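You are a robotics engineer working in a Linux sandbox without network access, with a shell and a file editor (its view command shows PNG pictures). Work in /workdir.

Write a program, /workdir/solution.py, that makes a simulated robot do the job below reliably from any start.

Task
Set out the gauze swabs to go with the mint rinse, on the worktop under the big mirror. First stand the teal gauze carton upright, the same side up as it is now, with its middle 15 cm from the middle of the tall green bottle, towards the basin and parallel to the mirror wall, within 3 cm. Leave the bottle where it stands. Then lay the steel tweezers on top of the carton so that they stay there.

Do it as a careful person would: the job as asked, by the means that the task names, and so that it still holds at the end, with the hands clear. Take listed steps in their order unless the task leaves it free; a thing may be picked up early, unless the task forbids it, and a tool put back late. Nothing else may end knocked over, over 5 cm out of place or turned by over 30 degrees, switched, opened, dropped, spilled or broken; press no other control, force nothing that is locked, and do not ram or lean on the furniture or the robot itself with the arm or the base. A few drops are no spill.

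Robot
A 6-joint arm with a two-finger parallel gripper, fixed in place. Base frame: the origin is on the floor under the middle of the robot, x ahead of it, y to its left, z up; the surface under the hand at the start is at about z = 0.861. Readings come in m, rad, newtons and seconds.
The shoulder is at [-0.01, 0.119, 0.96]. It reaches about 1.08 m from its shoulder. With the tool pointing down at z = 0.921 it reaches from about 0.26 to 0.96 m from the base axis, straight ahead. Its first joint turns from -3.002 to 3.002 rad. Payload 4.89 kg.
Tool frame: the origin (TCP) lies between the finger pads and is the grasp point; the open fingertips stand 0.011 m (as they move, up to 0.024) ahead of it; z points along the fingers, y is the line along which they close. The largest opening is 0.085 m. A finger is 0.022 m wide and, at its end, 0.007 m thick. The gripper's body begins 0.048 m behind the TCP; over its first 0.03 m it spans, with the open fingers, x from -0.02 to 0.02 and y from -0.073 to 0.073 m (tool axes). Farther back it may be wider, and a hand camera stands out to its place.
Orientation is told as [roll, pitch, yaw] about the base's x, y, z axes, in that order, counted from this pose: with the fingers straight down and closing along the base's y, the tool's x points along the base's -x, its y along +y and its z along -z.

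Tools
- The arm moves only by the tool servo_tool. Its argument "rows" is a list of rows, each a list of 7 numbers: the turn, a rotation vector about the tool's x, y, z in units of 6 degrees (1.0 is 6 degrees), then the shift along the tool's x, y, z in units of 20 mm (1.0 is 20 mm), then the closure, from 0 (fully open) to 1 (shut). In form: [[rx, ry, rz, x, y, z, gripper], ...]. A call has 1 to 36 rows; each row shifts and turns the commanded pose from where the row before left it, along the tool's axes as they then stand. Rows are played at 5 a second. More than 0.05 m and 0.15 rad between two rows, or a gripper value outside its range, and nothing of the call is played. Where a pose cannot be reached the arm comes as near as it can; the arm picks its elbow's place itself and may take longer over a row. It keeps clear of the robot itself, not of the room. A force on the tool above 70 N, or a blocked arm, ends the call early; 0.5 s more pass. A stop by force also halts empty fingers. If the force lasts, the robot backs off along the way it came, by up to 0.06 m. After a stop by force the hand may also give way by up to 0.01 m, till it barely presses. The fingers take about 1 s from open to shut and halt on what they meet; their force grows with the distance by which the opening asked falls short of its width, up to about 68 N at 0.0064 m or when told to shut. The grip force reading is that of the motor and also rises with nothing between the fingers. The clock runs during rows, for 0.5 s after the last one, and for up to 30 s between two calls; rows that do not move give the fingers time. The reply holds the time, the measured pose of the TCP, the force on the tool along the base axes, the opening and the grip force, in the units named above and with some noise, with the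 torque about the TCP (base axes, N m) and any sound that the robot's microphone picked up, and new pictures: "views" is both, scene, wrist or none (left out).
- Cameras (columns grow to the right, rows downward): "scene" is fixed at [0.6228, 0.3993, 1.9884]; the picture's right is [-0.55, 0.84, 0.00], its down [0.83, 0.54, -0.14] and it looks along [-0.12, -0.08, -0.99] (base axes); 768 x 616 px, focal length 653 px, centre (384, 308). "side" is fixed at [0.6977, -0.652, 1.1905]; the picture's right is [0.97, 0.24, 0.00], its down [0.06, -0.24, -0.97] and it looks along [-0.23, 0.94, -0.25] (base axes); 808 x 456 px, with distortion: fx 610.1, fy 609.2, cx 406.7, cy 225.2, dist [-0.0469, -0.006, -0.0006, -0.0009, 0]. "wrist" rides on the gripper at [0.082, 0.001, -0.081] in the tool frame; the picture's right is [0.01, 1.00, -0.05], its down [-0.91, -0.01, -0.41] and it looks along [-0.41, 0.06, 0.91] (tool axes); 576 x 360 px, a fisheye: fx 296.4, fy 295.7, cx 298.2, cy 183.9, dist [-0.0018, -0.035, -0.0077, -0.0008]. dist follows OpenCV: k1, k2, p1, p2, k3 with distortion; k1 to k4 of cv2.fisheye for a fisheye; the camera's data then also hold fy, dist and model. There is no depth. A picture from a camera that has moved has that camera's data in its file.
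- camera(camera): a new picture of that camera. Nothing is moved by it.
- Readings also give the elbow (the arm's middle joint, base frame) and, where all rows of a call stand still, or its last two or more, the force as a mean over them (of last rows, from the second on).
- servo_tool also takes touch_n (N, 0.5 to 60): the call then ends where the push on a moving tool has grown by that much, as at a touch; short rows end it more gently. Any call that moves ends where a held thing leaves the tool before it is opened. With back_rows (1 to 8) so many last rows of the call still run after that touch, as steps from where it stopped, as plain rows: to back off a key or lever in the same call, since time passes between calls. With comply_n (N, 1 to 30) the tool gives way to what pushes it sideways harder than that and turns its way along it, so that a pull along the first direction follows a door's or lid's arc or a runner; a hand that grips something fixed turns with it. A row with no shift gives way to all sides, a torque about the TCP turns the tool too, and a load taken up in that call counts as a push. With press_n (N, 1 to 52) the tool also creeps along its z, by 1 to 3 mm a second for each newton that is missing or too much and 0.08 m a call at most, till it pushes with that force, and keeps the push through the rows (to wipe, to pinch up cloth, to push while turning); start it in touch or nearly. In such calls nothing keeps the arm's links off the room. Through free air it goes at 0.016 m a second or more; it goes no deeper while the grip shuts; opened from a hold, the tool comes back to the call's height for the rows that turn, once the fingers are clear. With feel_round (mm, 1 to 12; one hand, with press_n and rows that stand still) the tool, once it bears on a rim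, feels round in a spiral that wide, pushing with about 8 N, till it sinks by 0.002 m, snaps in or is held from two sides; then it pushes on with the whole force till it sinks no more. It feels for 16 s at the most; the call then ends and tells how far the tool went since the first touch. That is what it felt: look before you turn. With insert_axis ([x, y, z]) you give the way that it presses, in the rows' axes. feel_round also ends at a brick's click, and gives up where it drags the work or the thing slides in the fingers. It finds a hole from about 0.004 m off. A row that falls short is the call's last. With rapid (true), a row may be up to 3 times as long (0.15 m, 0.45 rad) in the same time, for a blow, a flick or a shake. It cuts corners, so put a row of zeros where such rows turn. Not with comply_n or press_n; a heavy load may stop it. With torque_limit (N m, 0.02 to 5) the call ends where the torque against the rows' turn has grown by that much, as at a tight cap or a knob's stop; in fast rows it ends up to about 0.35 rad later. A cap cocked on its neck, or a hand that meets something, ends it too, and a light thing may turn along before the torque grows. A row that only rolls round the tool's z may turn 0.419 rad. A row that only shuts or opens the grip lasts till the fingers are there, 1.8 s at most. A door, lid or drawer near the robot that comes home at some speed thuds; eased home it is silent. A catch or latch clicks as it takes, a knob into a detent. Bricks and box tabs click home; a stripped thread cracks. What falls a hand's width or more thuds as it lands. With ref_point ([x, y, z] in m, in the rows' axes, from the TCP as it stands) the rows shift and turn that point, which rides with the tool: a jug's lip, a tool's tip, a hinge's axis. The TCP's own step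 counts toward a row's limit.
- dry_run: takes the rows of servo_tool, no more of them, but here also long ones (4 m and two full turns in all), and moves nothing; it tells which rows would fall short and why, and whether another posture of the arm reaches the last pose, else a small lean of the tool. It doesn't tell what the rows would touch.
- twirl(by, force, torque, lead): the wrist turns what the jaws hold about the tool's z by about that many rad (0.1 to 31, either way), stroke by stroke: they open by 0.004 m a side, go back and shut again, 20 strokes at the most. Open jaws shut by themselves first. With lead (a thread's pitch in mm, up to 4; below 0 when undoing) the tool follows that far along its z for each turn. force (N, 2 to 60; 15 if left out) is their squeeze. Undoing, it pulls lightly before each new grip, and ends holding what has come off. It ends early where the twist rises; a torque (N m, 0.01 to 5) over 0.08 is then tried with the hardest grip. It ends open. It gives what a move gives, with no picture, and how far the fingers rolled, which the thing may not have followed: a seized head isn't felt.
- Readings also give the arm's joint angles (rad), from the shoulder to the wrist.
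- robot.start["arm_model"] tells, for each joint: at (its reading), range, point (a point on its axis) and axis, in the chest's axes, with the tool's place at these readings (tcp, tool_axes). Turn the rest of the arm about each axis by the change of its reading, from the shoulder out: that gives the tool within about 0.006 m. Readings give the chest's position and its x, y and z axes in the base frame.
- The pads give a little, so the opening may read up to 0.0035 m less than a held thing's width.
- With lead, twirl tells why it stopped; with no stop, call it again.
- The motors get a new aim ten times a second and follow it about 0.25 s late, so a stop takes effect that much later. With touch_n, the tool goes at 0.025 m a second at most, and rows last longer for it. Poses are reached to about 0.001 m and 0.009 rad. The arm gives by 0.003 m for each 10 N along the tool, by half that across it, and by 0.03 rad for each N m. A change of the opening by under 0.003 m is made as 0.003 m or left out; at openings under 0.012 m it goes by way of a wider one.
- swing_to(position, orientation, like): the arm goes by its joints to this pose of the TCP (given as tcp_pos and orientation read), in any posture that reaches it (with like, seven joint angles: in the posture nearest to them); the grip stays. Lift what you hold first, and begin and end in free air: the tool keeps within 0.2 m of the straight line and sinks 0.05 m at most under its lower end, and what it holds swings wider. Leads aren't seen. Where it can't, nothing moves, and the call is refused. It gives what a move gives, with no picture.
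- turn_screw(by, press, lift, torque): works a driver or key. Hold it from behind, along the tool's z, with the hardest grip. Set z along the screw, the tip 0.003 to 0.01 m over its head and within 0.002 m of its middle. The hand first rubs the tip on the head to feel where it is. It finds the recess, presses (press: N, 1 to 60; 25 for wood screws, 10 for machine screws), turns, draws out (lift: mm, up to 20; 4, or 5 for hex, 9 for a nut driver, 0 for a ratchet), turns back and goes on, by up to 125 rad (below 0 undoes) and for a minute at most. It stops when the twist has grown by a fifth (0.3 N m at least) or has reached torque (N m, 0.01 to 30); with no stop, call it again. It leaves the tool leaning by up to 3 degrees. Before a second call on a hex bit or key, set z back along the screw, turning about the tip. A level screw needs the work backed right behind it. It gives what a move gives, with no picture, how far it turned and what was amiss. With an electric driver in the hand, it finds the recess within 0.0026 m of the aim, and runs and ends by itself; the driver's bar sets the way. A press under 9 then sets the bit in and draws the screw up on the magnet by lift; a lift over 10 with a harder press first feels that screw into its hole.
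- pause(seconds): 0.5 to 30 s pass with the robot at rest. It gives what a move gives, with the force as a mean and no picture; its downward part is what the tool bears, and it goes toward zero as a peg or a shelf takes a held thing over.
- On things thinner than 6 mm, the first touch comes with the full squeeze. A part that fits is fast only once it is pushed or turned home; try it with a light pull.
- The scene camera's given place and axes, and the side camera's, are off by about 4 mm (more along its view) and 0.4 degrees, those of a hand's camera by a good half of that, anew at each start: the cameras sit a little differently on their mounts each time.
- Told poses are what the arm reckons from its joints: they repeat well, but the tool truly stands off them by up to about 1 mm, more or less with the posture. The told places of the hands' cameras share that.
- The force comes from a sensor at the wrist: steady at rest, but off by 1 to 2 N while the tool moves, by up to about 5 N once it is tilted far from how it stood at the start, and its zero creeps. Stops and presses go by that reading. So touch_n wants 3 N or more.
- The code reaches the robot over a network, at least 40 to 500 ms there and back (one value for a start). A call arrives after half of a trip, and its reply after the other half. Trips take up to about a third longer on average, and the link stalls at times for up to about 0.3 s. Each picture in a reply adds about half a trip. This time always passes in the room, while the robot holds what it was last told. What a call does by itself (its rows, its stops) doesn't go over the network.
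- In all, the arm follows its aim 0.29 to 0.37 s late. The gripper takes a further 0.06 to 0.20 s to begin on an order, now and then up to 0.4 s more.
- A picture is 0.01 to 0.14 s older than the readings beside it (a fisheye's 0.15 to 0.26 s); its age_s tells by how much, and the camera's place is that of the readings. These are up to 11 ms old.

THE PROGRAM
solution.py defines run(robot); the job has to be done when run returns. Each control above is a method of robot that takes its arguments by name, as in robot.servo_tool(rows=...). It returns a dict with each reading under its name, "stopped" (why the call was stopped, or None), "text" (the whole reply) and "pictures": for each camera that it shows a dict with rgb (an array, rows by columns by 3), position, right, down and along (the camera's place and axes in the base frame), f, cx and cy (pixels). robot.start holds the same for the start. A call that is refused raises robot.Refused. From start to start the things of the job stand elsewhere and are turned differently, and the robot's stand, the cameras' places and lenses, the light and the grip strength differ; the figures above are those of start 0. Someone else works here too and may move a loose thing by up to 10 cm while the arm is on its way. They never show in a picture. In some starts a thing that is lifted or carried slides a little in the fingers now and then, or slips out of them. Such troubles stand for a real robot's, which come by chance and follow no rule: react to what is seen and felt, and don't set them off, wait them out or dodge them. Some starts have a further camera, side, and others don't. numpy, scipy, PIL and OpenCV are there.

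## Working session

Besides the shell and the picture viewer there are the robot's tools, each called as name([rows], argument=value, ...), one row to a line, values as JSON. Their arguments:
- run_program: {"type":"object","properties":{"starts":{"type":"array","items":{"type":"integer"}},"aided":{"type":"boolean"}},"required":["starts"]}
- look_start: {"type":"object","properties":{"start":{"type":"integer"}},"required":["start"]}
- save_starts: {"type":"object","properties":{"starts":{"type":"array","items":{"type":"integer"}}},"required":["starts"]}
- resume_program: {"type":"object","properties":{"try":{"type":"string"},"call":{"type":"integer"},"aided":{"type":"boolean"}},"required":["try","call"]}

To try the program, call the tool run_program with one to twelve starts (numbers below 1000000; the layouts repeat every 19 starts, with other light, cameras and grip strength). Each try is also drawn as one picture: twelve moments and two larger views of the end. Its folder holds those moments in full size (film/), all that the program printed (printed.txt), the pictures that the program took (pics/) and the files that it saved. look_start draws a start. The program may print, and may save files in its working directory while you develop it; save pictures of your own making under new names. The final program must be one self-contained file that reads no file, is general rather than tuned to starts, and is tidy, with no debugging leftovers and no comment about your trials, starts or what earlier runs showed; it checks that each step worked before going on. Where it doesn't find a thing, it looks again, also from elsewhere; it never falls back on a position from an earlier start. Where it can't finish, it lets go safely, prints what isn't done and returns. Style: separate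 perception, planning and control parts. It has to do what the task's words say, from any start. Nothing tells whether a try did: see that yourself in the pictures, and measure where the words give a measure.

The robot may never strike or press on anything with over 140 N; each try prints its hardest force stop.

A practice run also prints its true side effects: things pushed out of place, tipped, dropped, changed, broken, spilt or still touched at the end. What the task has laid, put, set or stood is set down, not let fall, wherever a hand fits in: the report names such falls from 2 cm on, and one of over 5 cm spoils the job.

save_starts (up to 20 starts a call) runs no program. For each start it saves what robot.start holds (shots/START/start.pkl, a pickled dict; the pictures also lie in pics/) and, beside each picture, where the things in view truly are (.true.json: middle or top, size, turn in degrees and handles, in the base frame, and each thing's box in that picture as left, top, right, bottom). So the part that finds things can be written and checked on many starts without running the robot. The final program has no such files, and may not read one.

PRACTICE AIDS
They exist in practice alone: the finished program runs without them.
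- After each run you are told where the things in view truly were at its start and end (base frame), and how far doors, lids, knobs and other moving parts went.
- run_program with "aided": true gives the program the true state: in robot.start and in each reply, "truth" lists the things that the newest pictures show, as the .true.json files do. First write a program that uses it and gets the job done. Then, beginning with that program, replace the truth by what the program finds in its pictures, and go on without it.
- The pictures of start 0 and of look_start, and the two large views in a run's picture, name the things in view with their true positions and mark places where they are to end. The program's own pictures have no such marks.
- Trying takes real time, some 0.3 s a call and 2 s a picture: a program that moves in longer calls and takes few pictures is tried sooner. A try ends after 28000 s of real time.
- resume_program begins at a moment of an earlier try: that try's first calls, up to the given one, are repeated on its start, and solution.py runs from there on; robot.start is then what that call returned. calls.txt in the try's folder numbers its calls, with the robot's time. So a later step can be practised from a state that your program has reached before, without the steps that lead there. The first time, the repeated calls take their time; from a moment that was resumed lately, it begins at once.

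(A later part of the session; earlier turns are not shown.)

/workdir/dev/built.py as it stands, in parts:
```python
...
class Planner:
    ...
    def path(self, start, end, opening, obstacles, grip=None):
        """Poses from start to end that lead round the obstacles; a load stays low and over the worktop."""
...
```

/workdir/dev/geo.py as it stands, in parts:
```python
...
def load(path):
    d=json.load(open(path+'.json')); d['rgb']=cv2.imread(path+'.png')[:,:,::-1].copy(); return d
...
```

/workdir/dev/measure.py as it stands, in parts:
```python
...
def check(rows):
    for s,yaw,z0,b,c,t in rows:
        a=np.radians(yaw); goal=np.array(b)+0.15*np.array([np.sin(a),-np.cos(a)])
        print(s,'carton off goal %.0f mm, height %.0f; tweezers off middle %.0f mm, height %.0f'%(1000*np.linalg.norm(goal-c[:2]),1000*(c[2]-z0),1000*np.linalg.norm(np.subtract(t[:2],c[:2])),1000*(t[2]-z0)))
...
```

```bash
cd /workdir && sed -n 900,1344p solution.py; cat dev/measure.py
```

```text
ROW_SHIFT, ROW_TURN, ROWS_PER_CALL = 0.02, np.radians(6), 36
TRAVEL_STEP, CARRY_STEP, GUARDED_STEP, TOUCH_STEP = 0.04, 0.02, 0.005, 0.0015
GUARD_FORCE, TOUCH_FORCE = 6.0, 3.5
GRIPPING_FORCE, HOLDING_FORCE = 2.0, 1.0


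class Arm:
    """Moves the tool through poses and keeps the latest readings."""

    def __init__(self, robot):
        self.robot = robot
        self.reading = robot.start
        self.asked_opening = FULL_OPENING
        self.yaw = self.reading["orientation"][2]

    @property
    def position(self):
        return np.array(self.reading["tcp_pos"], float)

    @property
    def axes(self):
        return Rotation.from_euler("xyz", self.reading["orientation"]).as_matrix() @ TOOL_DOWN

    @property
    def pose(self):
        return np.array([*self.position, self.yaw, self.reading["orientation"][1]])

    @property
    def opening(self):
        return self.reading["gripper_width"]

    @property
    def holds(self):
        return self.reading["gripper_force"] > HOLDING_FORCE and self.opening > 0.005

    def play(self, rows, **options):
        closure = np.clip(1 - self.asked_opening / FULL_OPENING, 0, 1)
        try:
            self.reading = self.robot.servo_tool(
                rows=[[float(x) for x in (*row, closure)] for row in rows], **options)
        except self.robot.Refused as refusal:
            raise Trouble(f"a move was refused: {refusal}") from refusal
        joints = self.reading["joint angles"]
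        wound = joints[0] - joints[-1]
        self.yaw = wound + wrap(self.reading["orientation"][2] - wound)
        return self.reading["stopped"]

    def rows_to(self, poses, step, eased=False):
        """Rows along the straight lines through the poses, none much longer than step."""
        rows, position, axes = [], self.position, self.axes
        for start, end in zip([self.pose, *poses], poses):
            steps = max(distance(end[:3], start[:3]) / step, distance(end[3:], start[3:]) / 0.12)
            shares = np.linspace(0, 1, int(steps * (1.5 if eased else 1.0)) + 2)[1:]
            for share in shares ** 2 * (3 - 2 * shares) if eased else shares:
                aim = start + share * (end - start)
                turn = Rotation.from_matrix(axes.T @ tool_axes(aim)).as_rotvec()
                rows.append([*(turn / ROW_TURN), *((aim[:3] - position) @ axes / ROW_SHIFT)])
                position, axes = aim[:3], tool_axes(aim)
        return rows

    def follow(self, rows, **options):
        for first in range(0, len(rows), ROWS_PER_CALL):
            if self.play(rows[first:first + ROWS_PER_CALL], **options):
                break
        return self.reading["stopped"]

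    def move(self, *poses, step=TRAVEL_STEP):
        stopped = self.follow(self.rows_to(poses, step, eased=True))
        if stopped or pose_distance(self.pose, poses[-1]) > 0.012:
            raise Trouble(f"a move fell short ({(stopped or 'out of reach').split(';')[0]})")

    def rise(self, by, step=TRAVEL_STEP):
        self.move(with_height(self.pose, self.position[2] + by), step=step)

    def feel_to(self, pose, step, force):
        """Go slowly towards a pose; tell whether the hand met something on the way."""
        return bool(self.follow(self.rows_to([pose], step), touch_n=force))

    def touch_down(self, pose, slack):
        """Sink till the hand or its load bears on something; tell whether it did within slack of the pose."""
        near = with_height(pose, pose[2] + slack)
        if self.position[2] > near[2] + 0.002:
            self.feel_to(near, GUARDED_STEP, TOUCH_FORCE)
        deepest, last = with_height(pose, pose[2] - slack), np.inf
        for _ in range(6):
            if not self.feel_to(deepest, TOUCH_STEP, TOUCH_FORCE):
                return False
            # The sensor's noise can fake a touch; a true one comes again at the same height.
            if self.position[2] > last - 0.001:
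                return True
            last = self.position[2]
            self.follow(self.rows_to([with_height(self.pose, last + 0.002)], GUARDED_STEP))
        return False

    def rest(self):
        return self.play(np.zeros((2, 6)))

    def set_opening(self, opening):
        """Drive the fingers to an opening; tell whether they got there without losing hold of something."""
        self.asked_opening = float(np.clip(opening, 0, FULL_OPENING))
        return not self.rest()

    def squeeze(self, openings):
        """Try ever narrower openings on a soft thing, each in one stroke; tell whether one holds it steadily."""
        for opening in openings:
            self.set_opening(opening + 0.0115)
            if not self.set_opening(opening) or self.rest():
                break
            if self.reading["gripper_force"] > GRIPPING_FORCE:
                return True
        return False

    def look(self):
        """A picture from the wrist, taken once the hand has come to rest."""
        self.play(np.zeros((1, 6)), views="wrist")
        return View(self.reading["pictures"]["wrist"], self.position, self.axes, self.opening)


# --------------------------------------------------------------------------
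# The job
# --------------------------------------------------------------------------

STEPS = ("standing the carton beside the bottle", "laying the tweezers on the carton")
SWEEPS = ([(0.48, y) for y in (-0.15, 0.15, 0.45)], [(0.54, y) for y in (0.3, 0.0, -0.3)])
SWEEP_HEIGHT = NOMINAL_HEIGHT + 0.33
SAME_PLACE, CLEARLY_MOVED = 0.015, 0.03     # distances between two sightings of a thing
CARTON_BITES = (-0.0006, 0.0032, 0.0058)    # under its rough width; a hard grip would crush it
MOST_ROUNDS = 20


class Job:
    def __init__(self, robot):
        self.arm = Arm(robot)
        self.body = Body(robot.start)
        self.room = self.basin = self.planner = self.towards_basin = None
        self.things = {}        # where each thing was last seen
        self.in_view = set()    # the things that the latest picture shows well
        self.glimpsed = set()   # those that it shows only roughly
        self.view = None
        self.held = None        # the name of the thing that is being moved
        self.grip = None        # how the hand holds it
        self.tried_grips = []
        self.doubted = np.inf   # the last place from which a thing seemed to have gone
        self.bare_top = None    # the carton's top, seen with nothing on it
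        self.tweezers_carried = False
        self.steps_done = 0

    def run(self):
        try:
            self.survey()
            for _ in range(MOST_ROUNDS):
                try:
                    if self.next_step():
                        print("Done: the carton stands beside the bottle and the tweezers lie on it.")
                        return
                except Trouble as trouble:
                    print(f"Looking again, because {trouble}.")
                    self.withdraw()
        except Exception as error:
            print(f"Giving up, because {error}.")
            with contextlib.suppress(Trouble):
                self.withdraw()
        print("Not done: " + "; ".join(STEPS[self.steps_done:]) + ".")

    def next_step(self):
        """See how things stand and do what comes next; tell whether the job is complete."""
        carton = self.locate("carton")
        on_top = "tweezers" in self.in_view and self.things["tweezers"].foot > carton.foot
        if not self.tweezers_carried:
            self.bare_top = picture_of_top(self.view, carton)
        if "bottle" not in self.in_view:
            self.locate("bottle")
        miss = distance(carton.xy, self.goal)
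        self.steps_done = int(miss < GOAL_TOLERANCE * (0.8 if on_top else 0.65))
        if not self.steps_done:
            if on_top or self.tweezers_in_the_way():
                self.park("tweezers")
            else:
                self.transfer("carton", lambda: self.planner.carton_targets(carton, self.goal))
            return False
        print(f"The carton stands {miss * 1000:.0f} mm from its goal.")
        if on_top and distance(self.things["tweezers"].xy, carton.xy) < carton.size[1] / 3:
            return True
        tweezers = self.things["tweezers"] if on_top else self.locate("tweezers")
        if self.shut_in(tweezers, self.things["carton"]):
            self.park("carton")
        else:
            self.transfer("tweezers", lambda: self.planner.tweezers_targets(self.things["carton"]))
        return False

    # Keeping track of the things.

    @property
    def goal(self):
        return self.things["bottle"].xy + GOAL_DISTANCE * self.towards_basin

    def others(self, name):
        return [thing for key, thing in self.things.items() if key != name]

    def survey(self):
        """Look along the worktop to find the wall, the basin, the worktop's height and the things."""
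        self.arm.move(with_height(self.arm.pose, SWEEP_HEIGHT))
        views = []
        for sweep in SWEEPS:
            for xy in min(sweep, sweep[::-1], key=lambda stops: distance(stops[0], self.arm.position[:2])):
                self.arm.move(np.array([*xy, SWEEP_HEIGHT, 0.0, 0.0]))
                views.append(self.arm.look())
            self.room = find_room(views, NOMINAL_HEIGHT)
            basins = [find_basin(view, self.room) for view in views if self.room]
            self.basin = max(filter(None, basins), key=lambda basin: basin.size[0] * basin.size[1], default=None)
            if self.basin:
                break
        else:
            raise Trouble("the mirror wall and the basin were not both found")

        self.settle_on(self.room, views)
        height = self.feel_worktop()
        self.settle_on(find_room(views, height) or replace(self.room, height=height), [*views, self.view])
        bottle = self.things.get("bottle") or self.locate("bottle")
        self.towards_basin = self.room.along * np.sign((self.basin.xy - bottle.xy) @ self.room.along)

    def settle_on(self, room, views):
        self.room, self.planner, self.things = room, Planner(self.body, room, self.basin), {}
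        for view in views:
            self.take_in(view)

    def feel_worktop(self):
        """Touch an open place of the worktop with the fingertips; return its height."""
        self.arm.set_opening(TWEEZERS_OPENING)
        reach, tried = fingertip_reach(TWEEZERS_OPENING), []
        for _ in range(4):
            spots = self.planner.free_spots(self.arm.position[:2], [thing.xy for thing in self.things.values()] + tried)
            if not spots:
                break
            over = self.planner.viewpoint(spots[0][1])
            self.look_down_on(over[:2])
            if all(distance(over[:2], thing.xy) > 0.14 for thing in self.things.values()):
                self.arm.move(with_height(over, self.room.height + reach + 0.08))
                touched = self.arm.touch_down(with_height(over, self.room.height + reach), 0.02)
                height = self.arm.position[2] - reach
                self.arm.move(over)
                if touched and abs(height - self.room.height) < 0.02:
                    return height
            tried.append(over[:2])
        return self.room.height

    def take_in(self, view, names=("bottle", "carton", "tweezers")):
        """Note the things that a picture shows."""
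        finders = {
            "bottle": lambda: find_bottle(view, self.room),
            "carton": lambda: find_carton(view, self.room, self.things.get("bottle")),
            "tweezers": lambda: (find_tweezers(view, self.room, [self.basin, *self.others("tweezers")])
                                 or self.tweezers_on_top())}
        self.view, self.in_view, self.glimpsed = view, set(), set()
        for name in names:
            thing, known = finders[name](), self.things.get(name)
            if thing and (name == "bottle" or thing.foot > self.room.height or self.planner.is_over(view.tcp, thing)):
                self.things[name] = thing
                self.in_view.add(name)
            elif thing:     # seen at a slant, which only tells whether it has clearly moved
                self.things[name] = known if known and distance(known.xy, thing.xy) < CLEARLY_MOVED else thing
                self.glimpsed.add(name)

    def look_down_on(self, xy):
        self.travel(self.planner.viewpoint(xy))
        self.take_in(self.arm.look())

    def locate(self, name):
        """Look down on a thing where it was last seen, then from around there, then along the worktop."""
        room, spots = self.room, []
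        if name in self.things:
            spots = [self.things[name].xy + ahead * room.inward + aside * room.along
                     for ahead, aside in ((0, 0), (0.03, -0.12), (0.03, 0.12), (-0.1, 0))]
        spots += [room.place(0.15, along) for along in (-0.3, -0.05, 0.2, 0.45)]
        spots += [room.place(0.38, along) for along in (0.6, 0.35, 0.1, -0.15)]
        for spot in spots:
            self.look_down_on(spot)
            nearer = [0, -0.06, 0.06] if name in self.glimpsed else []
            while nearer and name not in self.in_view:
                self.look_down_on(self.things[name].xy + nearer.pop(0) * room.along)
            if name in self.in_view:
                return self.things[name]
        raise Trouble(f"the {name} could not be seen from anywhere")

    def tweezers_on_top(self):
        """The tweezers, if the latest picture shows them on the carton."""
        if self.tweezers_carried and "carton" in self.in_view:
            return find_tweezers_on_top(self.view, self.things["carton"], self.bare_top)
        return None

    def shut_in(self, tweezers, carton):
        """Tell whether it is the carton that leaves the hand no room at the tweezers."""
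        bottle = self.things["bottle"]
        return (not self.planner.tweezers_grips(tweezers, [bottle, carton])
                and bool(self.planner.tweezers_grips(tweezers, [bottle])))

    def tweezers_in_the_way(self):
        """Tell whether the carton, at its goal, would stand on the tweezers or shut them in."""
        if "tweezers" in self.things and distance(self.things["tweezers"].xy, self.goal) > 0.2:
            return False
        tweezers = self.locate("tweezers")
        placed = Box(self.goal, self.room.height, self.room.yaw, self.things["carton"].size)
        spine = tweezers.points([(share, 0, 0.5) for share in np.linspace(-0.5, 0.5, 11)])
        return placed.gap(spine).min() < 0.018 or self.shut_in(tweezers, placed)

    # Moving the things.

    def travel(self, pose):
        """Take the empty hand to a pose at the travel height."""
        if pose_distance(self.arm.pose, pose) > 0.004:
            self.arm.move(*self.planner.path(self.arm.pose, pose, self.arm.opening, [])[1:])

    def park(self, name):
        """Put a thing that is in the way aside."""
        self.transfer(name, lambda: self.planner.parking_targets(
            self.things[name], [self.goal] + [thing.xy for thing in self.others(name)]))

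    def transfer(self, name, targets):
        """Pick a thing up and set it down; targets() tells where it may go as things then stand."""
        opening = FULL_OPENING if name == "carton" else TWEEZERS_OPENING
        grip = self.approach(name, self.choose_grip(name, targets, opening), opening)
        self.held = name
        if name == "carton":
            self.take_carton(grip)
        else:
            self.take_tweezers(grip)
        target = self.carry(name, targets, opening)
        self.things[name] = target
        if not self.arm.touch_down(self.grip.pose_for(target), 0.007):
            raise Trouble(f"the {name} met nothing to rest on")
        self.let_go()

    def choose_grip(self, name, targets, opening):
        """The best grip for this move, passing over those that have already been tried twice."""
        find_grips = self.planner.carton_grips if name == "carton" else self.planner.tweezers_grips
        grips = find_grips(self.things[name], self.others(name))
        fresh = [(cost, grip) for cost, grip in grips
                 if sum(pose_distance(grip.pose, pose) < 0.006 for pose in self.tried_grips) < 2]
        for options in (fresh, grips):
            grip = self.planner.best_grip(options, targets(), opening, self.others(name))
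            if grip:
                self.tried_grips.append(grip.pose)
                return grip
        raise Trouble(f"the hand has no room to move the {name}")

    def approach(self, name, grip, opening):
        """Bring the open hand just over a thing, looking again on the way down; return the refined grip."""
        self.arm.set_opening(opening)
        self.travel(with_height(grip.pose, self.planner.travel_height))
        grip = self.refine(name, grip)
        self.arm.move(with_height(grip.pose, grip.pose[2] + 0.06))
        grip = self.refine(name, grip)
        if name not in self.in_view:
            self.doubt(grip.thing, f"the hand no longer finds the {name} under it")
        self.arm.move(with_height(grip.pose, grip.pose[2] + 0.045))
        return grip

    def refine(self, name, grip):
        """Take a new look and fit the grip to it."""
        bottle = self.things["bottle"]
        self.take_in(self.arm.look())
        thing = self.things[name]
        shift, turn = distance(thing.xy, grip.thing.xy), wrap(thing.yaw - grip.thing.yaw, np.pi)
        if max(shift, distance(self.things["bottle"].xy, bottle.xy)) > CLEARLY_MOVED:
            raise Trouble("things are no longer where they were")
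        if shift > SAME_PLACE or abs(turn) > 0.2:
            self.doubt(grip.thing, f"the {name} may have moved")
            return grip
        thing = replace(thing, yaw=grip.thing.yaw + turn)
        return Grip(thing, grip.pose_for(thing))

    def doubt(self, thing, reason):
        """Break off to look from above, unless such a look has already confirmed this very place."""
        if distance(thing.xy, self.doubted) > SAME_PLACE:
            self.doubted = thing.xy
            raise Trouble(reason)

    def take_carton(self, grip):
        if self.arm.feel_to(grip.pose, GUARDED_STEP, GUARD_FORCE):
            raise Trouble("the fingers met something on their way down round the carton")
        if carton_shift(self.arm.look(), grip.thing) > 0.012:
            self.doubt(grip.thing, "the fingers do not have the carton between them")
        if not self.arm.squeeze([CARTON_SIZE[1] - bite for bite in CARTON_BITES]):
            raise Trouble("the fingers got no steady hold of the carton")
        self.grip = Grip(grip.thing, self.arm.pose)

    def take_tweezers(self, grip):
        if not self.arm.touch_down(grip.pose, 0.012):
            raise Trouble("the fingers did not find the surface under the tweezers")
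        self.arm.rise(0.003)
        if tweezers_shift(self.arm.look(), grip.thing) > 0.021:
            self.doubt(grip.thing, "the fingers do not have the tweezers between them")
        self.arm.set_opening(TWEEZERS_SIZE[1] + 0.004)
        self.arm.set_opening(0.002)
        self.arm.rest()
        if not self.arm.holds or self.arm.opening > TWEEZERS_SIZE[1] + 0.004:
            raise Trouble("the fingers did not close on the tweezers")
        self.grip = Grip(grip.thing, self.arm.pose)
        self.tweezers_carried = True

    def carry(self, name, targets, opening):
        """Carry the held thing over its target in short legs, looking after each; return that target."""
        held_opening = self.arm.opening
        gripped = self.arm.look() if name == "carton" else None
        self.arm.rise(CARRY_LIFT, CARRY_STEP / 2)
        for _ in range(20):
            grip = Grip(self.grip.thing_at(self.arm.pose), self.arm.pose)
            self.things[name] = grip.thing
            self.take_in(self.arm.look(), [key for key in ("bottle", "carton", "tweezers") if key != name])
            if abs(self.arm.opening - held_opening) > 0.004 or not self.arm.holds:
                raise Trouble(f"the {name} slipped from the fingers")
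            if gripped and carton_has_slid(gripped, self.view):
                raise Trouble("the carton slid in the fingers")
            choice = self.planner.best_target(grip, targets(), opening, self.others(name))
            if choice is None:
                raise Trouble(f"there is no room to set the {name} down")
            target = choice[1]
            over = grip.pose_for(replace(target, foot=target.foot + CARRY_LIFT))
            if pose_distance(self.arm.pose, over) < 0.012:
                self.arm.move(over, step=CARRY_STEP / 2)
                return target
            route = self.planner.path(self.arm.pose, over, self.arm.opening, self.others(name), grip)
            self.arm.move(*first_leg(route), step=CARRY_STEP)
        raise Trouble(f"the {name} did not get to the target")

    def let_go(self):
        """Open the fingers and lift the hand clear."""
        self.grip = None
        self.arm.set_opening(self.arm.opening + 0.028)
        if self.planner:
            self.arm.move(with_height(self.arm.pose, self.planner.travel_height), step=CARRY_STEP * 1.5)

    def withdraw(self):
        """Set down whatever is still held, where it is, and let go."""
        if self.grip:
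            load = self.grip.thing_at(self.arm.pose)
            self.things[self.held] = replace(load, foot=self.room.height)
            self.arm.rest()
            if self.arm.holds:
                self.arm.touch_down(self.grip.pose_for(self.things[self.held]), 0.007)
        self.let_go()


def run(robot):
    Job(robot).run()
import numpy as np
def check(rows):
    for s,yaw,z0,b,c,t in rows:
        a=np.radians(yaw); goal=np.array(b)+0.15*np.array([np.sin(a),-np.cos(a)])
        print(s,'carton off goal %.0f mm, height %.0f; tweezers off middle %.0f mm, height %.0f'%(1000*np.linalg.norm(goal-c[:2]),1000*(c[2]-z0),1000*np.linalg.norm(np.subtract(t[:2],c[:2])),1000*(t[2]-z0)))
if __name__=='__main__': check([
(7100,5,.864,(.692,.105),(.702,-.04,.894),(.702,-.038,.932)),(7101,6,.86,(.743,.274),(.762,.127,.89),(.742,.128,.924)),
(7102,3,.866,(.755,.352),(.763,.203,.896),(.764,.204,.93)),(7103,-3,.86,(.432,.189),(.426,.041,.89),(.426,.041,.924)),
(7104,-3,.856,(.481,.331),(.487,.183,.886),(.485,.185,.92)),(7105,4,.86,(.662,.317),(.675,.168,.89),(.676,.169,.924)),
(7106,7,.861,(.682,.499),(.699,.348,.891),(.697,.346,.925)),(7107,3,.858,(.684,.281),(.693,.129,.888),(.693,.131,.922)),
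(7108,7,.853,(.615,.474),(.637,.322,.883),(.64,.321,.917)),(7109,0,.87,(.674,.154),(.675,.004,.9),(.677,.003,.934))])
```

```bash
cd /workdir && python3 -c "
import sys; sys.path.insert(0,'dev')
from measure import check
check([
(7110,4,.865,(.73,.27),(.743,.123,.895),(.744,.126,.929)),
(7111,5,.858,(.512,.272),(.526,.125,.888),(.526,.126,.922)),
(7112,5,.854,(.829,.135),(.845,-.018,.884),(.829,-.022,.918)),
(7113,-2,.857,(.721,.441),(.72,.286,.887),(.717,.287,.921)),
(7114,-7,.866,(.612,.217),(.599,.065,.896),(.602,.063,.93)),
(7115,0,.861,(.719,.102),(.72,-.051,.891),(.721,-.053,.925)),
(7116,1,.852,(.513,.256),(.522,.106,.881),(.518,.107,.915)),
(7117,6,.866,(.609,.312),(.628,.165,.896),(.626,.166,.93)),
(7118,-5,.853,(.508,.2),(.494,.047,.883),(.497,.044,.917))])
"; python3 dev/measure.py; for s in 7110 7111 7112 7113 7114 7115 7116 7117 7118; do echo == $s; cat runs/024_start$s/printed.txt; done; ls runs/024_start7113; grep -n -i "left the tool\|thud" runs/024_start71*/calls.txt | cut -c1-260
```

```text
7110 carton off goal 4 mm, height 30; tweezers off middle 3 mm, height 64
7111 carton off goal 3 mm, height 30; tweezers off middle 1 mm, height 64
7112 carton off goal 5 mm, height 30; tweezers off middle 16 mm, height 64
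7113 carton off goal 7 mm, height 30; tweezers off middle 3 mm, height 64
7114 carton off goal 6 mm, height 30; tweezers off middle 4 mm, height 64
7115 carton off goal 3 mm, height 30; tweezers off middle 2 mm, height 64
7116 carton off goal 6 mm, height 29; tweezers off middle 4 mm, height 63
7117 carton off goal 4 mm, height 30; tweezers off middle 2 mm, height 64
7118 carton off goal 4 mm, height 30; tweezers off middle 4 mm, height 64
7100 carton off goal 5 mm, height 30; tweezers off middle 2 mm, height 68
7101 carton off goal 4 mm, height 30; tweezers off middle 20 mm, height 64
7102 carton off goal 1 mm, height 30; tweezers off middle 1 mm, height 64
7103 carton off goal 3 mm, height 30; tweezers off middle 0 mm, height 64
7104 carton off goal 14 mm, height 30; tweezers off middle 3 mm, height 64
7105 carton off goal 3 mm, height 30; tweezers off middle 1 mm, height 64
7106 carton off goal 2 mm, height 30; tweezers off middle 3 mm, height 64
7107 carton off goal 2 mm, height 30; tweezers off middle 2 mm, height 64
7108 carton off goal 5 mm, height 30; tweezers off middle 3 mm, height 64
7109 carton off goal 1 mm, height 30; tweezers off middle 2 mm, height 64
== 7110
Looking again, because the carton slid in the fingers.
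Looking again, because the carton slid in the fingers.
Looking again, because the carton slid in the fingers.
Looking again, because the carton slid in the fingers.
Looking again, because the carton slid in the fingers.
The carton stands 2 mm from its goal.
The carton stands 1 mm from its goal.
Done: the carton stands beside the bottle and the tweezers lie on it.
== 7111
Looking again, because things are no longer where they were.
The carton stands 3 mm from its goal.
The carton stands 3 mm from its goal.
Done: the carton stands beside the bottle and the tweezers lie on it.
== 7112
The carton stands 7 mm from its goal.
The carton stands 7 mm from its goal.
Done: the carton stands beside the bottle and the tweezers lie on it.
== 7113
Looking again, because the carton slid in the fingers.
The carton stands 2 mm from its goal.
Looking again, because a move fell short (stopped in row 11: the held thing left the tool).
The carton stands 2 mm from its goal.
The carton stands 5 mm from its goal.
Done: the carton stands beside the bottle and the tweezers lie on it.
== 7114
Looking again, because the hand no longer finds the carton under it.
Looking again, because the carton slid in the fingers.
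The carton stands 4 mm from its goal.
The carton stands 4 mm from its goal.
Done: the carton stands beside the bottle and the tweezers lie on it.
== 7115
Looking again, because the hand no longer finds the carton under it.
Looking again, because the carton slid in the fingers.
Looking again, because the carton slid in the fingers.
Looking again, because the carton slid in the fingers.
The carton stands 3 mm from its goal.
The carton stands 3 mm from its goal.
Done: the carton stands beside the bottle and the tweezers lie on it.
== 7116
Looking again, because the carton slid in the fingers.
The carton stands 3 mm from its goal.
The carton stands 2 mm from its goal.
Done: the carton stands beside the bottle and the tweezers lie on it.
== 7117
Looking again, because the carton slid in the fingers.
The carton stands 2 mm from its goal.
The carton stands 1 mm from its goal.
Done: the carton stands beside the bottle and the tweezers lie on it.
== 7118
Looking again, because the carton slid in the fingers.
The carton stands 4 mm from its goal.
The carton stands 5 mm from its goal.
Done: the carton stands beside the bottle and the tweezers lie on it.
calls.txt
film
film.png
pics
printed.txt
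solution.py
```

View /workdir/runs/024_start7113/film.png

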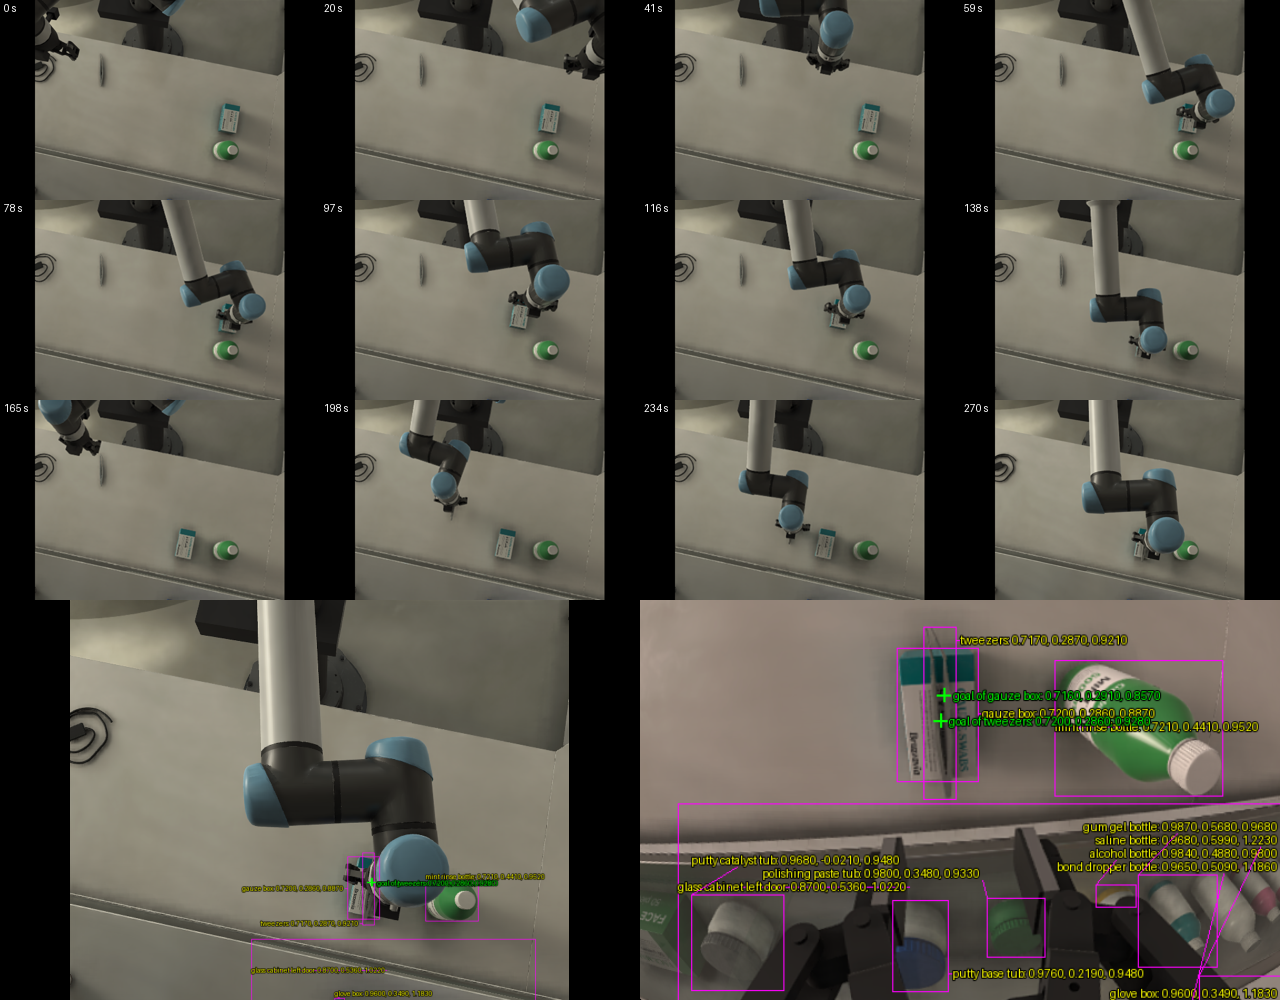

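View /workdir/runs/024_start7110/film.png

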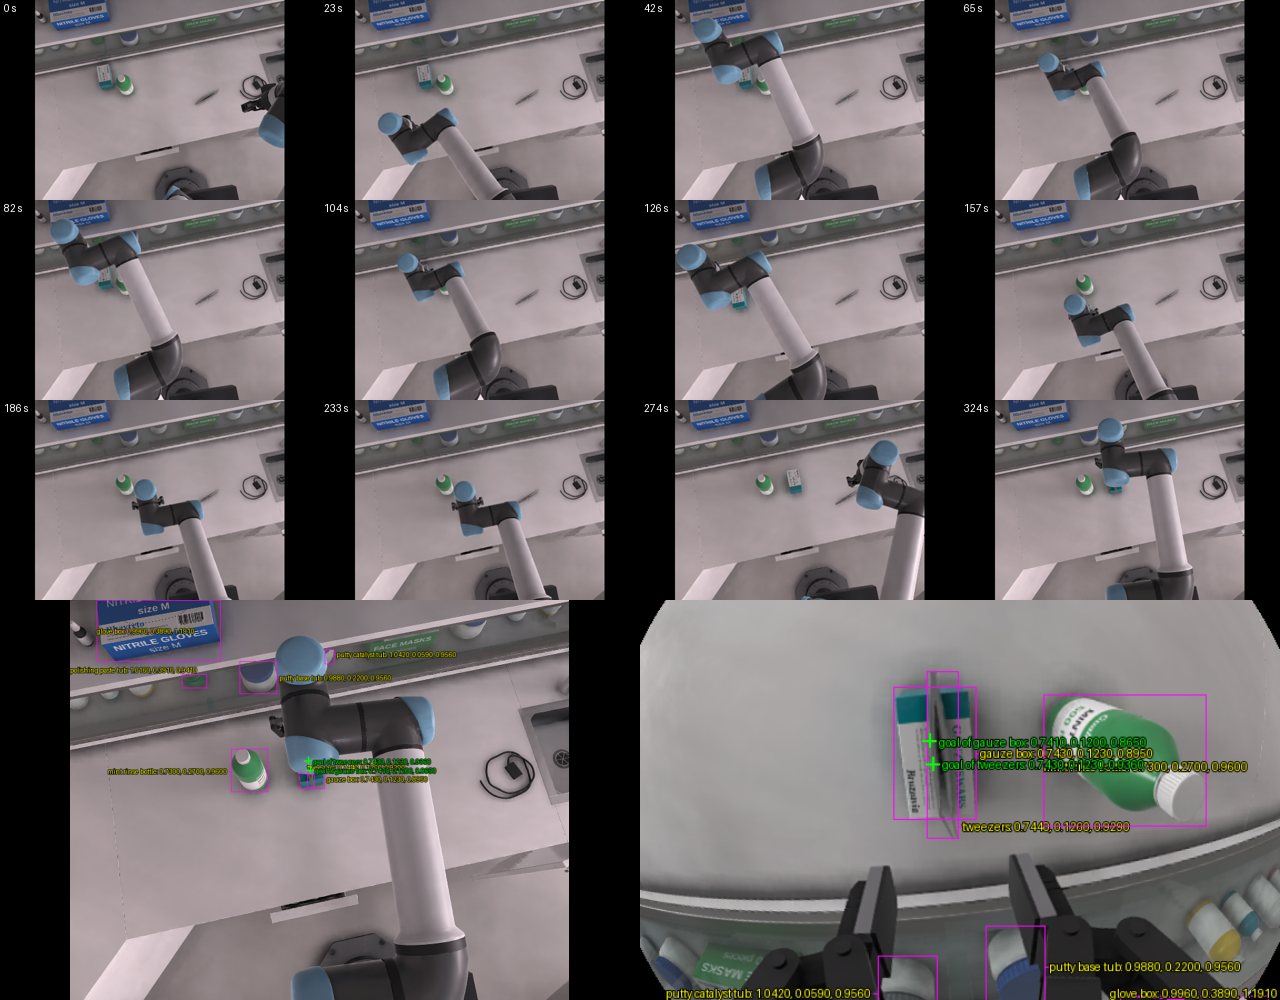

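```bash
cd /workdir && ls runs/024_start7110/pics | head -130 | tr '\n' ' '; echo; sed -n 1,75p runs/024_start7110/calls.txt | cut -c1-200; cat runs/024_start7110/pics/$(ls runs/024_start7110/pics | grep json | sed -n 8p) | head -c 900
```

```text
000_scene.json 000_scene.png 000_side.json 000_side.png 000_wrist.json 000_wrist.png 003_wrist.json 003_wrist.png 006_wrist.json 006_wrist.png 008_wrist.json 008_wrist.png 013_wrist.json 013_wrist.png 025_wrist.json 025_wrist.png 028_wrist.json 028_wrist.png 031_wrist.json 031_wrist.png 035_wrist.json 035_wrist.png 044_wrist.json 044_wrist.png 046_wrist.json 046_wrist.png 058_wrist.json 058_wrist.png 061_wrist.json 061_wrist.png 064_wrist.json 064_wrist.png 068_wrist.json 068_wrist.png 077_wrist.json 077_wrist.png 079_wrist.json 079_wrist.png 082_wrist.json 082_wrist.png 093_wrist.json 093_wrist.png 095_wrist.json 095_wrist.png 098_wrist.json 098_wrist.png 101_wrist.json 101_wrist.png 109_wrist.json 109_wrist.png 112_wrist.json 112_wrist.png 114_wrist.json 114_wrist.png 117_wrist.json 117_wrist.png 126_wrist.json 126_wrist.png 129_wrist.json 129_wrist.png 132_wrist.json 132_wrist.png 135_wrist.json 135_wrist.png 138_wrist.json 138_wrist.png 146_wrist.json 146_wrist.png 148_wrist.json 148_wrist.png 157_wrist.json 157_wrist.png 160_wrist.json 160_wrist.png 163_wrist.json 163_wrist.png 165_wrist.json 165_wrist.png 169_wrist.json 169_wrist.png 177_wrist.json 177_wrist.png 179_wrist.json 179_wrist.png 181_wrist.json 181_wrist.png 190_wrist.json 190_wrist.png 192_wrist.json 192_wrist.png 196_wrist.json 196_wrist.png 198_wrist.json 198_wrist.png 206_wrist.json 206_wrist.png 211_wrist.json 211_wrist.png 214_wrist.json 214_wrist.png 216_wrist.json 216_wrist.png 225_wrist.json 225_wrist.png 
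1 0.9 s servo_tool
2 2.3 s servo_tool
3 3.2 s servo_tool
4 6.6 s servo_tool
5 7.6 s servo_tool
6 10.9 s servo_tool
7 11.9 s servo_tool
8 17.5 s servo_tool
9 19.1 s servo_tool
10 20.1 s servo_tool
11 23.0 s servo_tool
12 26.4 s servo_tool
13 29.7 s servo_tool
14 30.8 s servo_tool
15 32.2 s servo_tool
16 34.8 s servo_tool
17 41.9 s servo_tool
18 42.9 s servo_tool
19 45.5 s servo_tool
20 46.7 s servo_tool
21 47.7 s servo_tool
22 50.7 s servo_tool
23 51.7 s servo_tool
24 53.7 s servo_tool
25 56.3 s servo_tool
26 57.4 s servo_tool
27 58.9 s servo_tool
28 60.4 s servo_tool
29 61.6 s servo_tool
30 63.0 s servo_tool
31 64.5 s servo_tool
32 65.7 s servo_tool
33 66.7 s servo_tool
34 68.4 s servo_tool
35 69.5 s servo_tool
36 71.5 s servo_tool
37 72.7 s servo_tool
38 74.0 s servo_tool
39 75.0 s servo_tool
40 76.5 s servo_tool
41 78.0 s servo_tool
42 80.8 s servo_tool
43 82.0 s servo_tool
44 83.0 s servo_tool
45 85.2 s servo_tool
46 86.4 s servo_tool
47 87.3 s servo_tool
48 90.3 s servo_tool
49 91.2 s servo_tool
50 93.3 s servo_tool
51 96.0 s servo_tool
52 97.0 s servo_tool
53 98.7 s servo_tool
54 100.4 s servo_tool
55 101.5 s servo_tool
56 103.1 s servo_tool
57 104.5 s servo_tool
58 105.7 s servo_tool
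59 106.6 s servo_tool
60 108.3 s servo_tool
61 109.4 s servo_tool
62 112.7 s servo_tool
63 113.7 s servo_tool
64 115.4 s servo_tool
65 116.5 s servo_tool
66 117.9 s servo_tool
67 118.9 s servo_tool
68 120.4 s servo_tool
69 122.2 s servo_tool
70 125.0 s servo_tool
71 126.2 s servo_tool
72 127.2 s servo_tool
73 129.2 s servo_tool
74 130.2 s servo_tool
75 132.9 s servo_tool
{"position": [0.6919, 0.3647, 1.1975], "right": [0.0049, 0.9979, 0.0637], "down": [0.9242, -0.0288, 0.381], "along": [0.382, 0.057, -0.9223], "f": 300.0, "cx": 286.4, "cy": 175.7, "fy": 299.2, "dist": [0.0052, -0.0287, -0.0092, 0.0006], "model": "fisheye", "age_s": 0.241}
```

```bash
cd /workdir && cat > dev/sheet_final.py <<'E'
import sys,glob,json
from PIL import Image,ImageDraw
run,out=sys.argv[1],sys.argv[2]; ids=sys.argv[3:]
W,H,C=384,240,4
im=Image.new('RGB',(W*C,H*((len(ids)+C-1)//C)))
for k,i in enumerate(ids):
    p=f'runs/{run}/pics/{int(i):03d}_wrist'
    t=Image.open(p+'.png').convert('RGB').resize((W,H)); ImageDraw.Draw(t).text((40,4),f"{i} {json.load(open(p+'.json'))['position']}",fill=(255,0,0))
    im.paste(t,(k%C*W,k//C*H))
im.save(out)
E
python3 dev/sheet_final.py 024_start7110 dev/slides_7110.png 44 46 77 79 82 109 112 114 117 146 148 177 179 181
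```

```text
(no output)
```

View /workdir/dev/slides_7110.png

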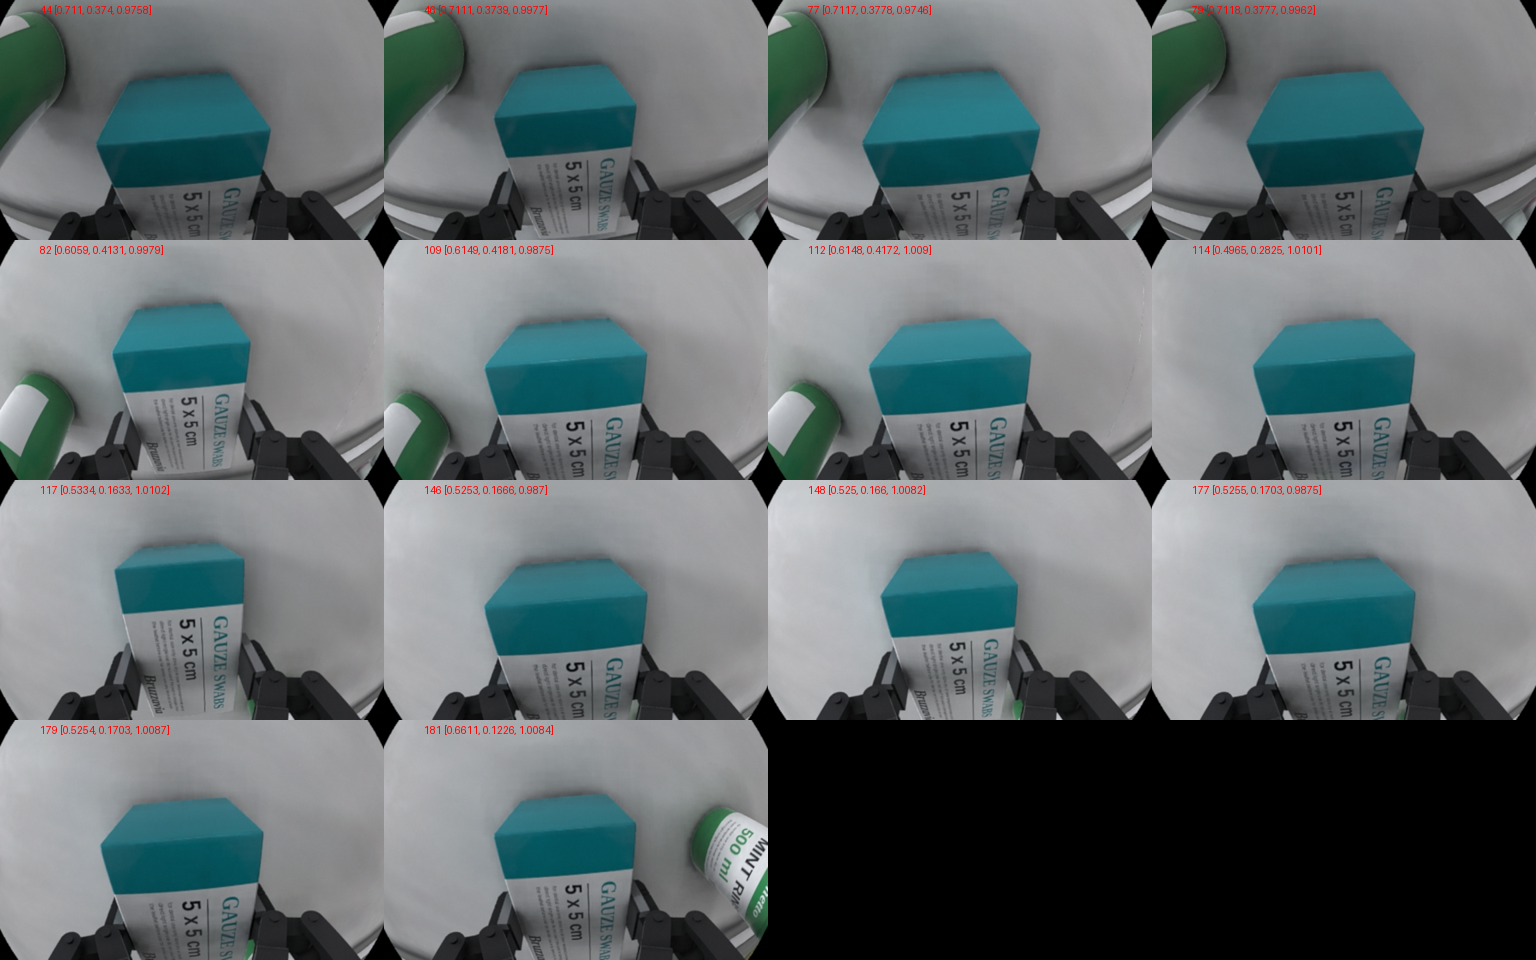

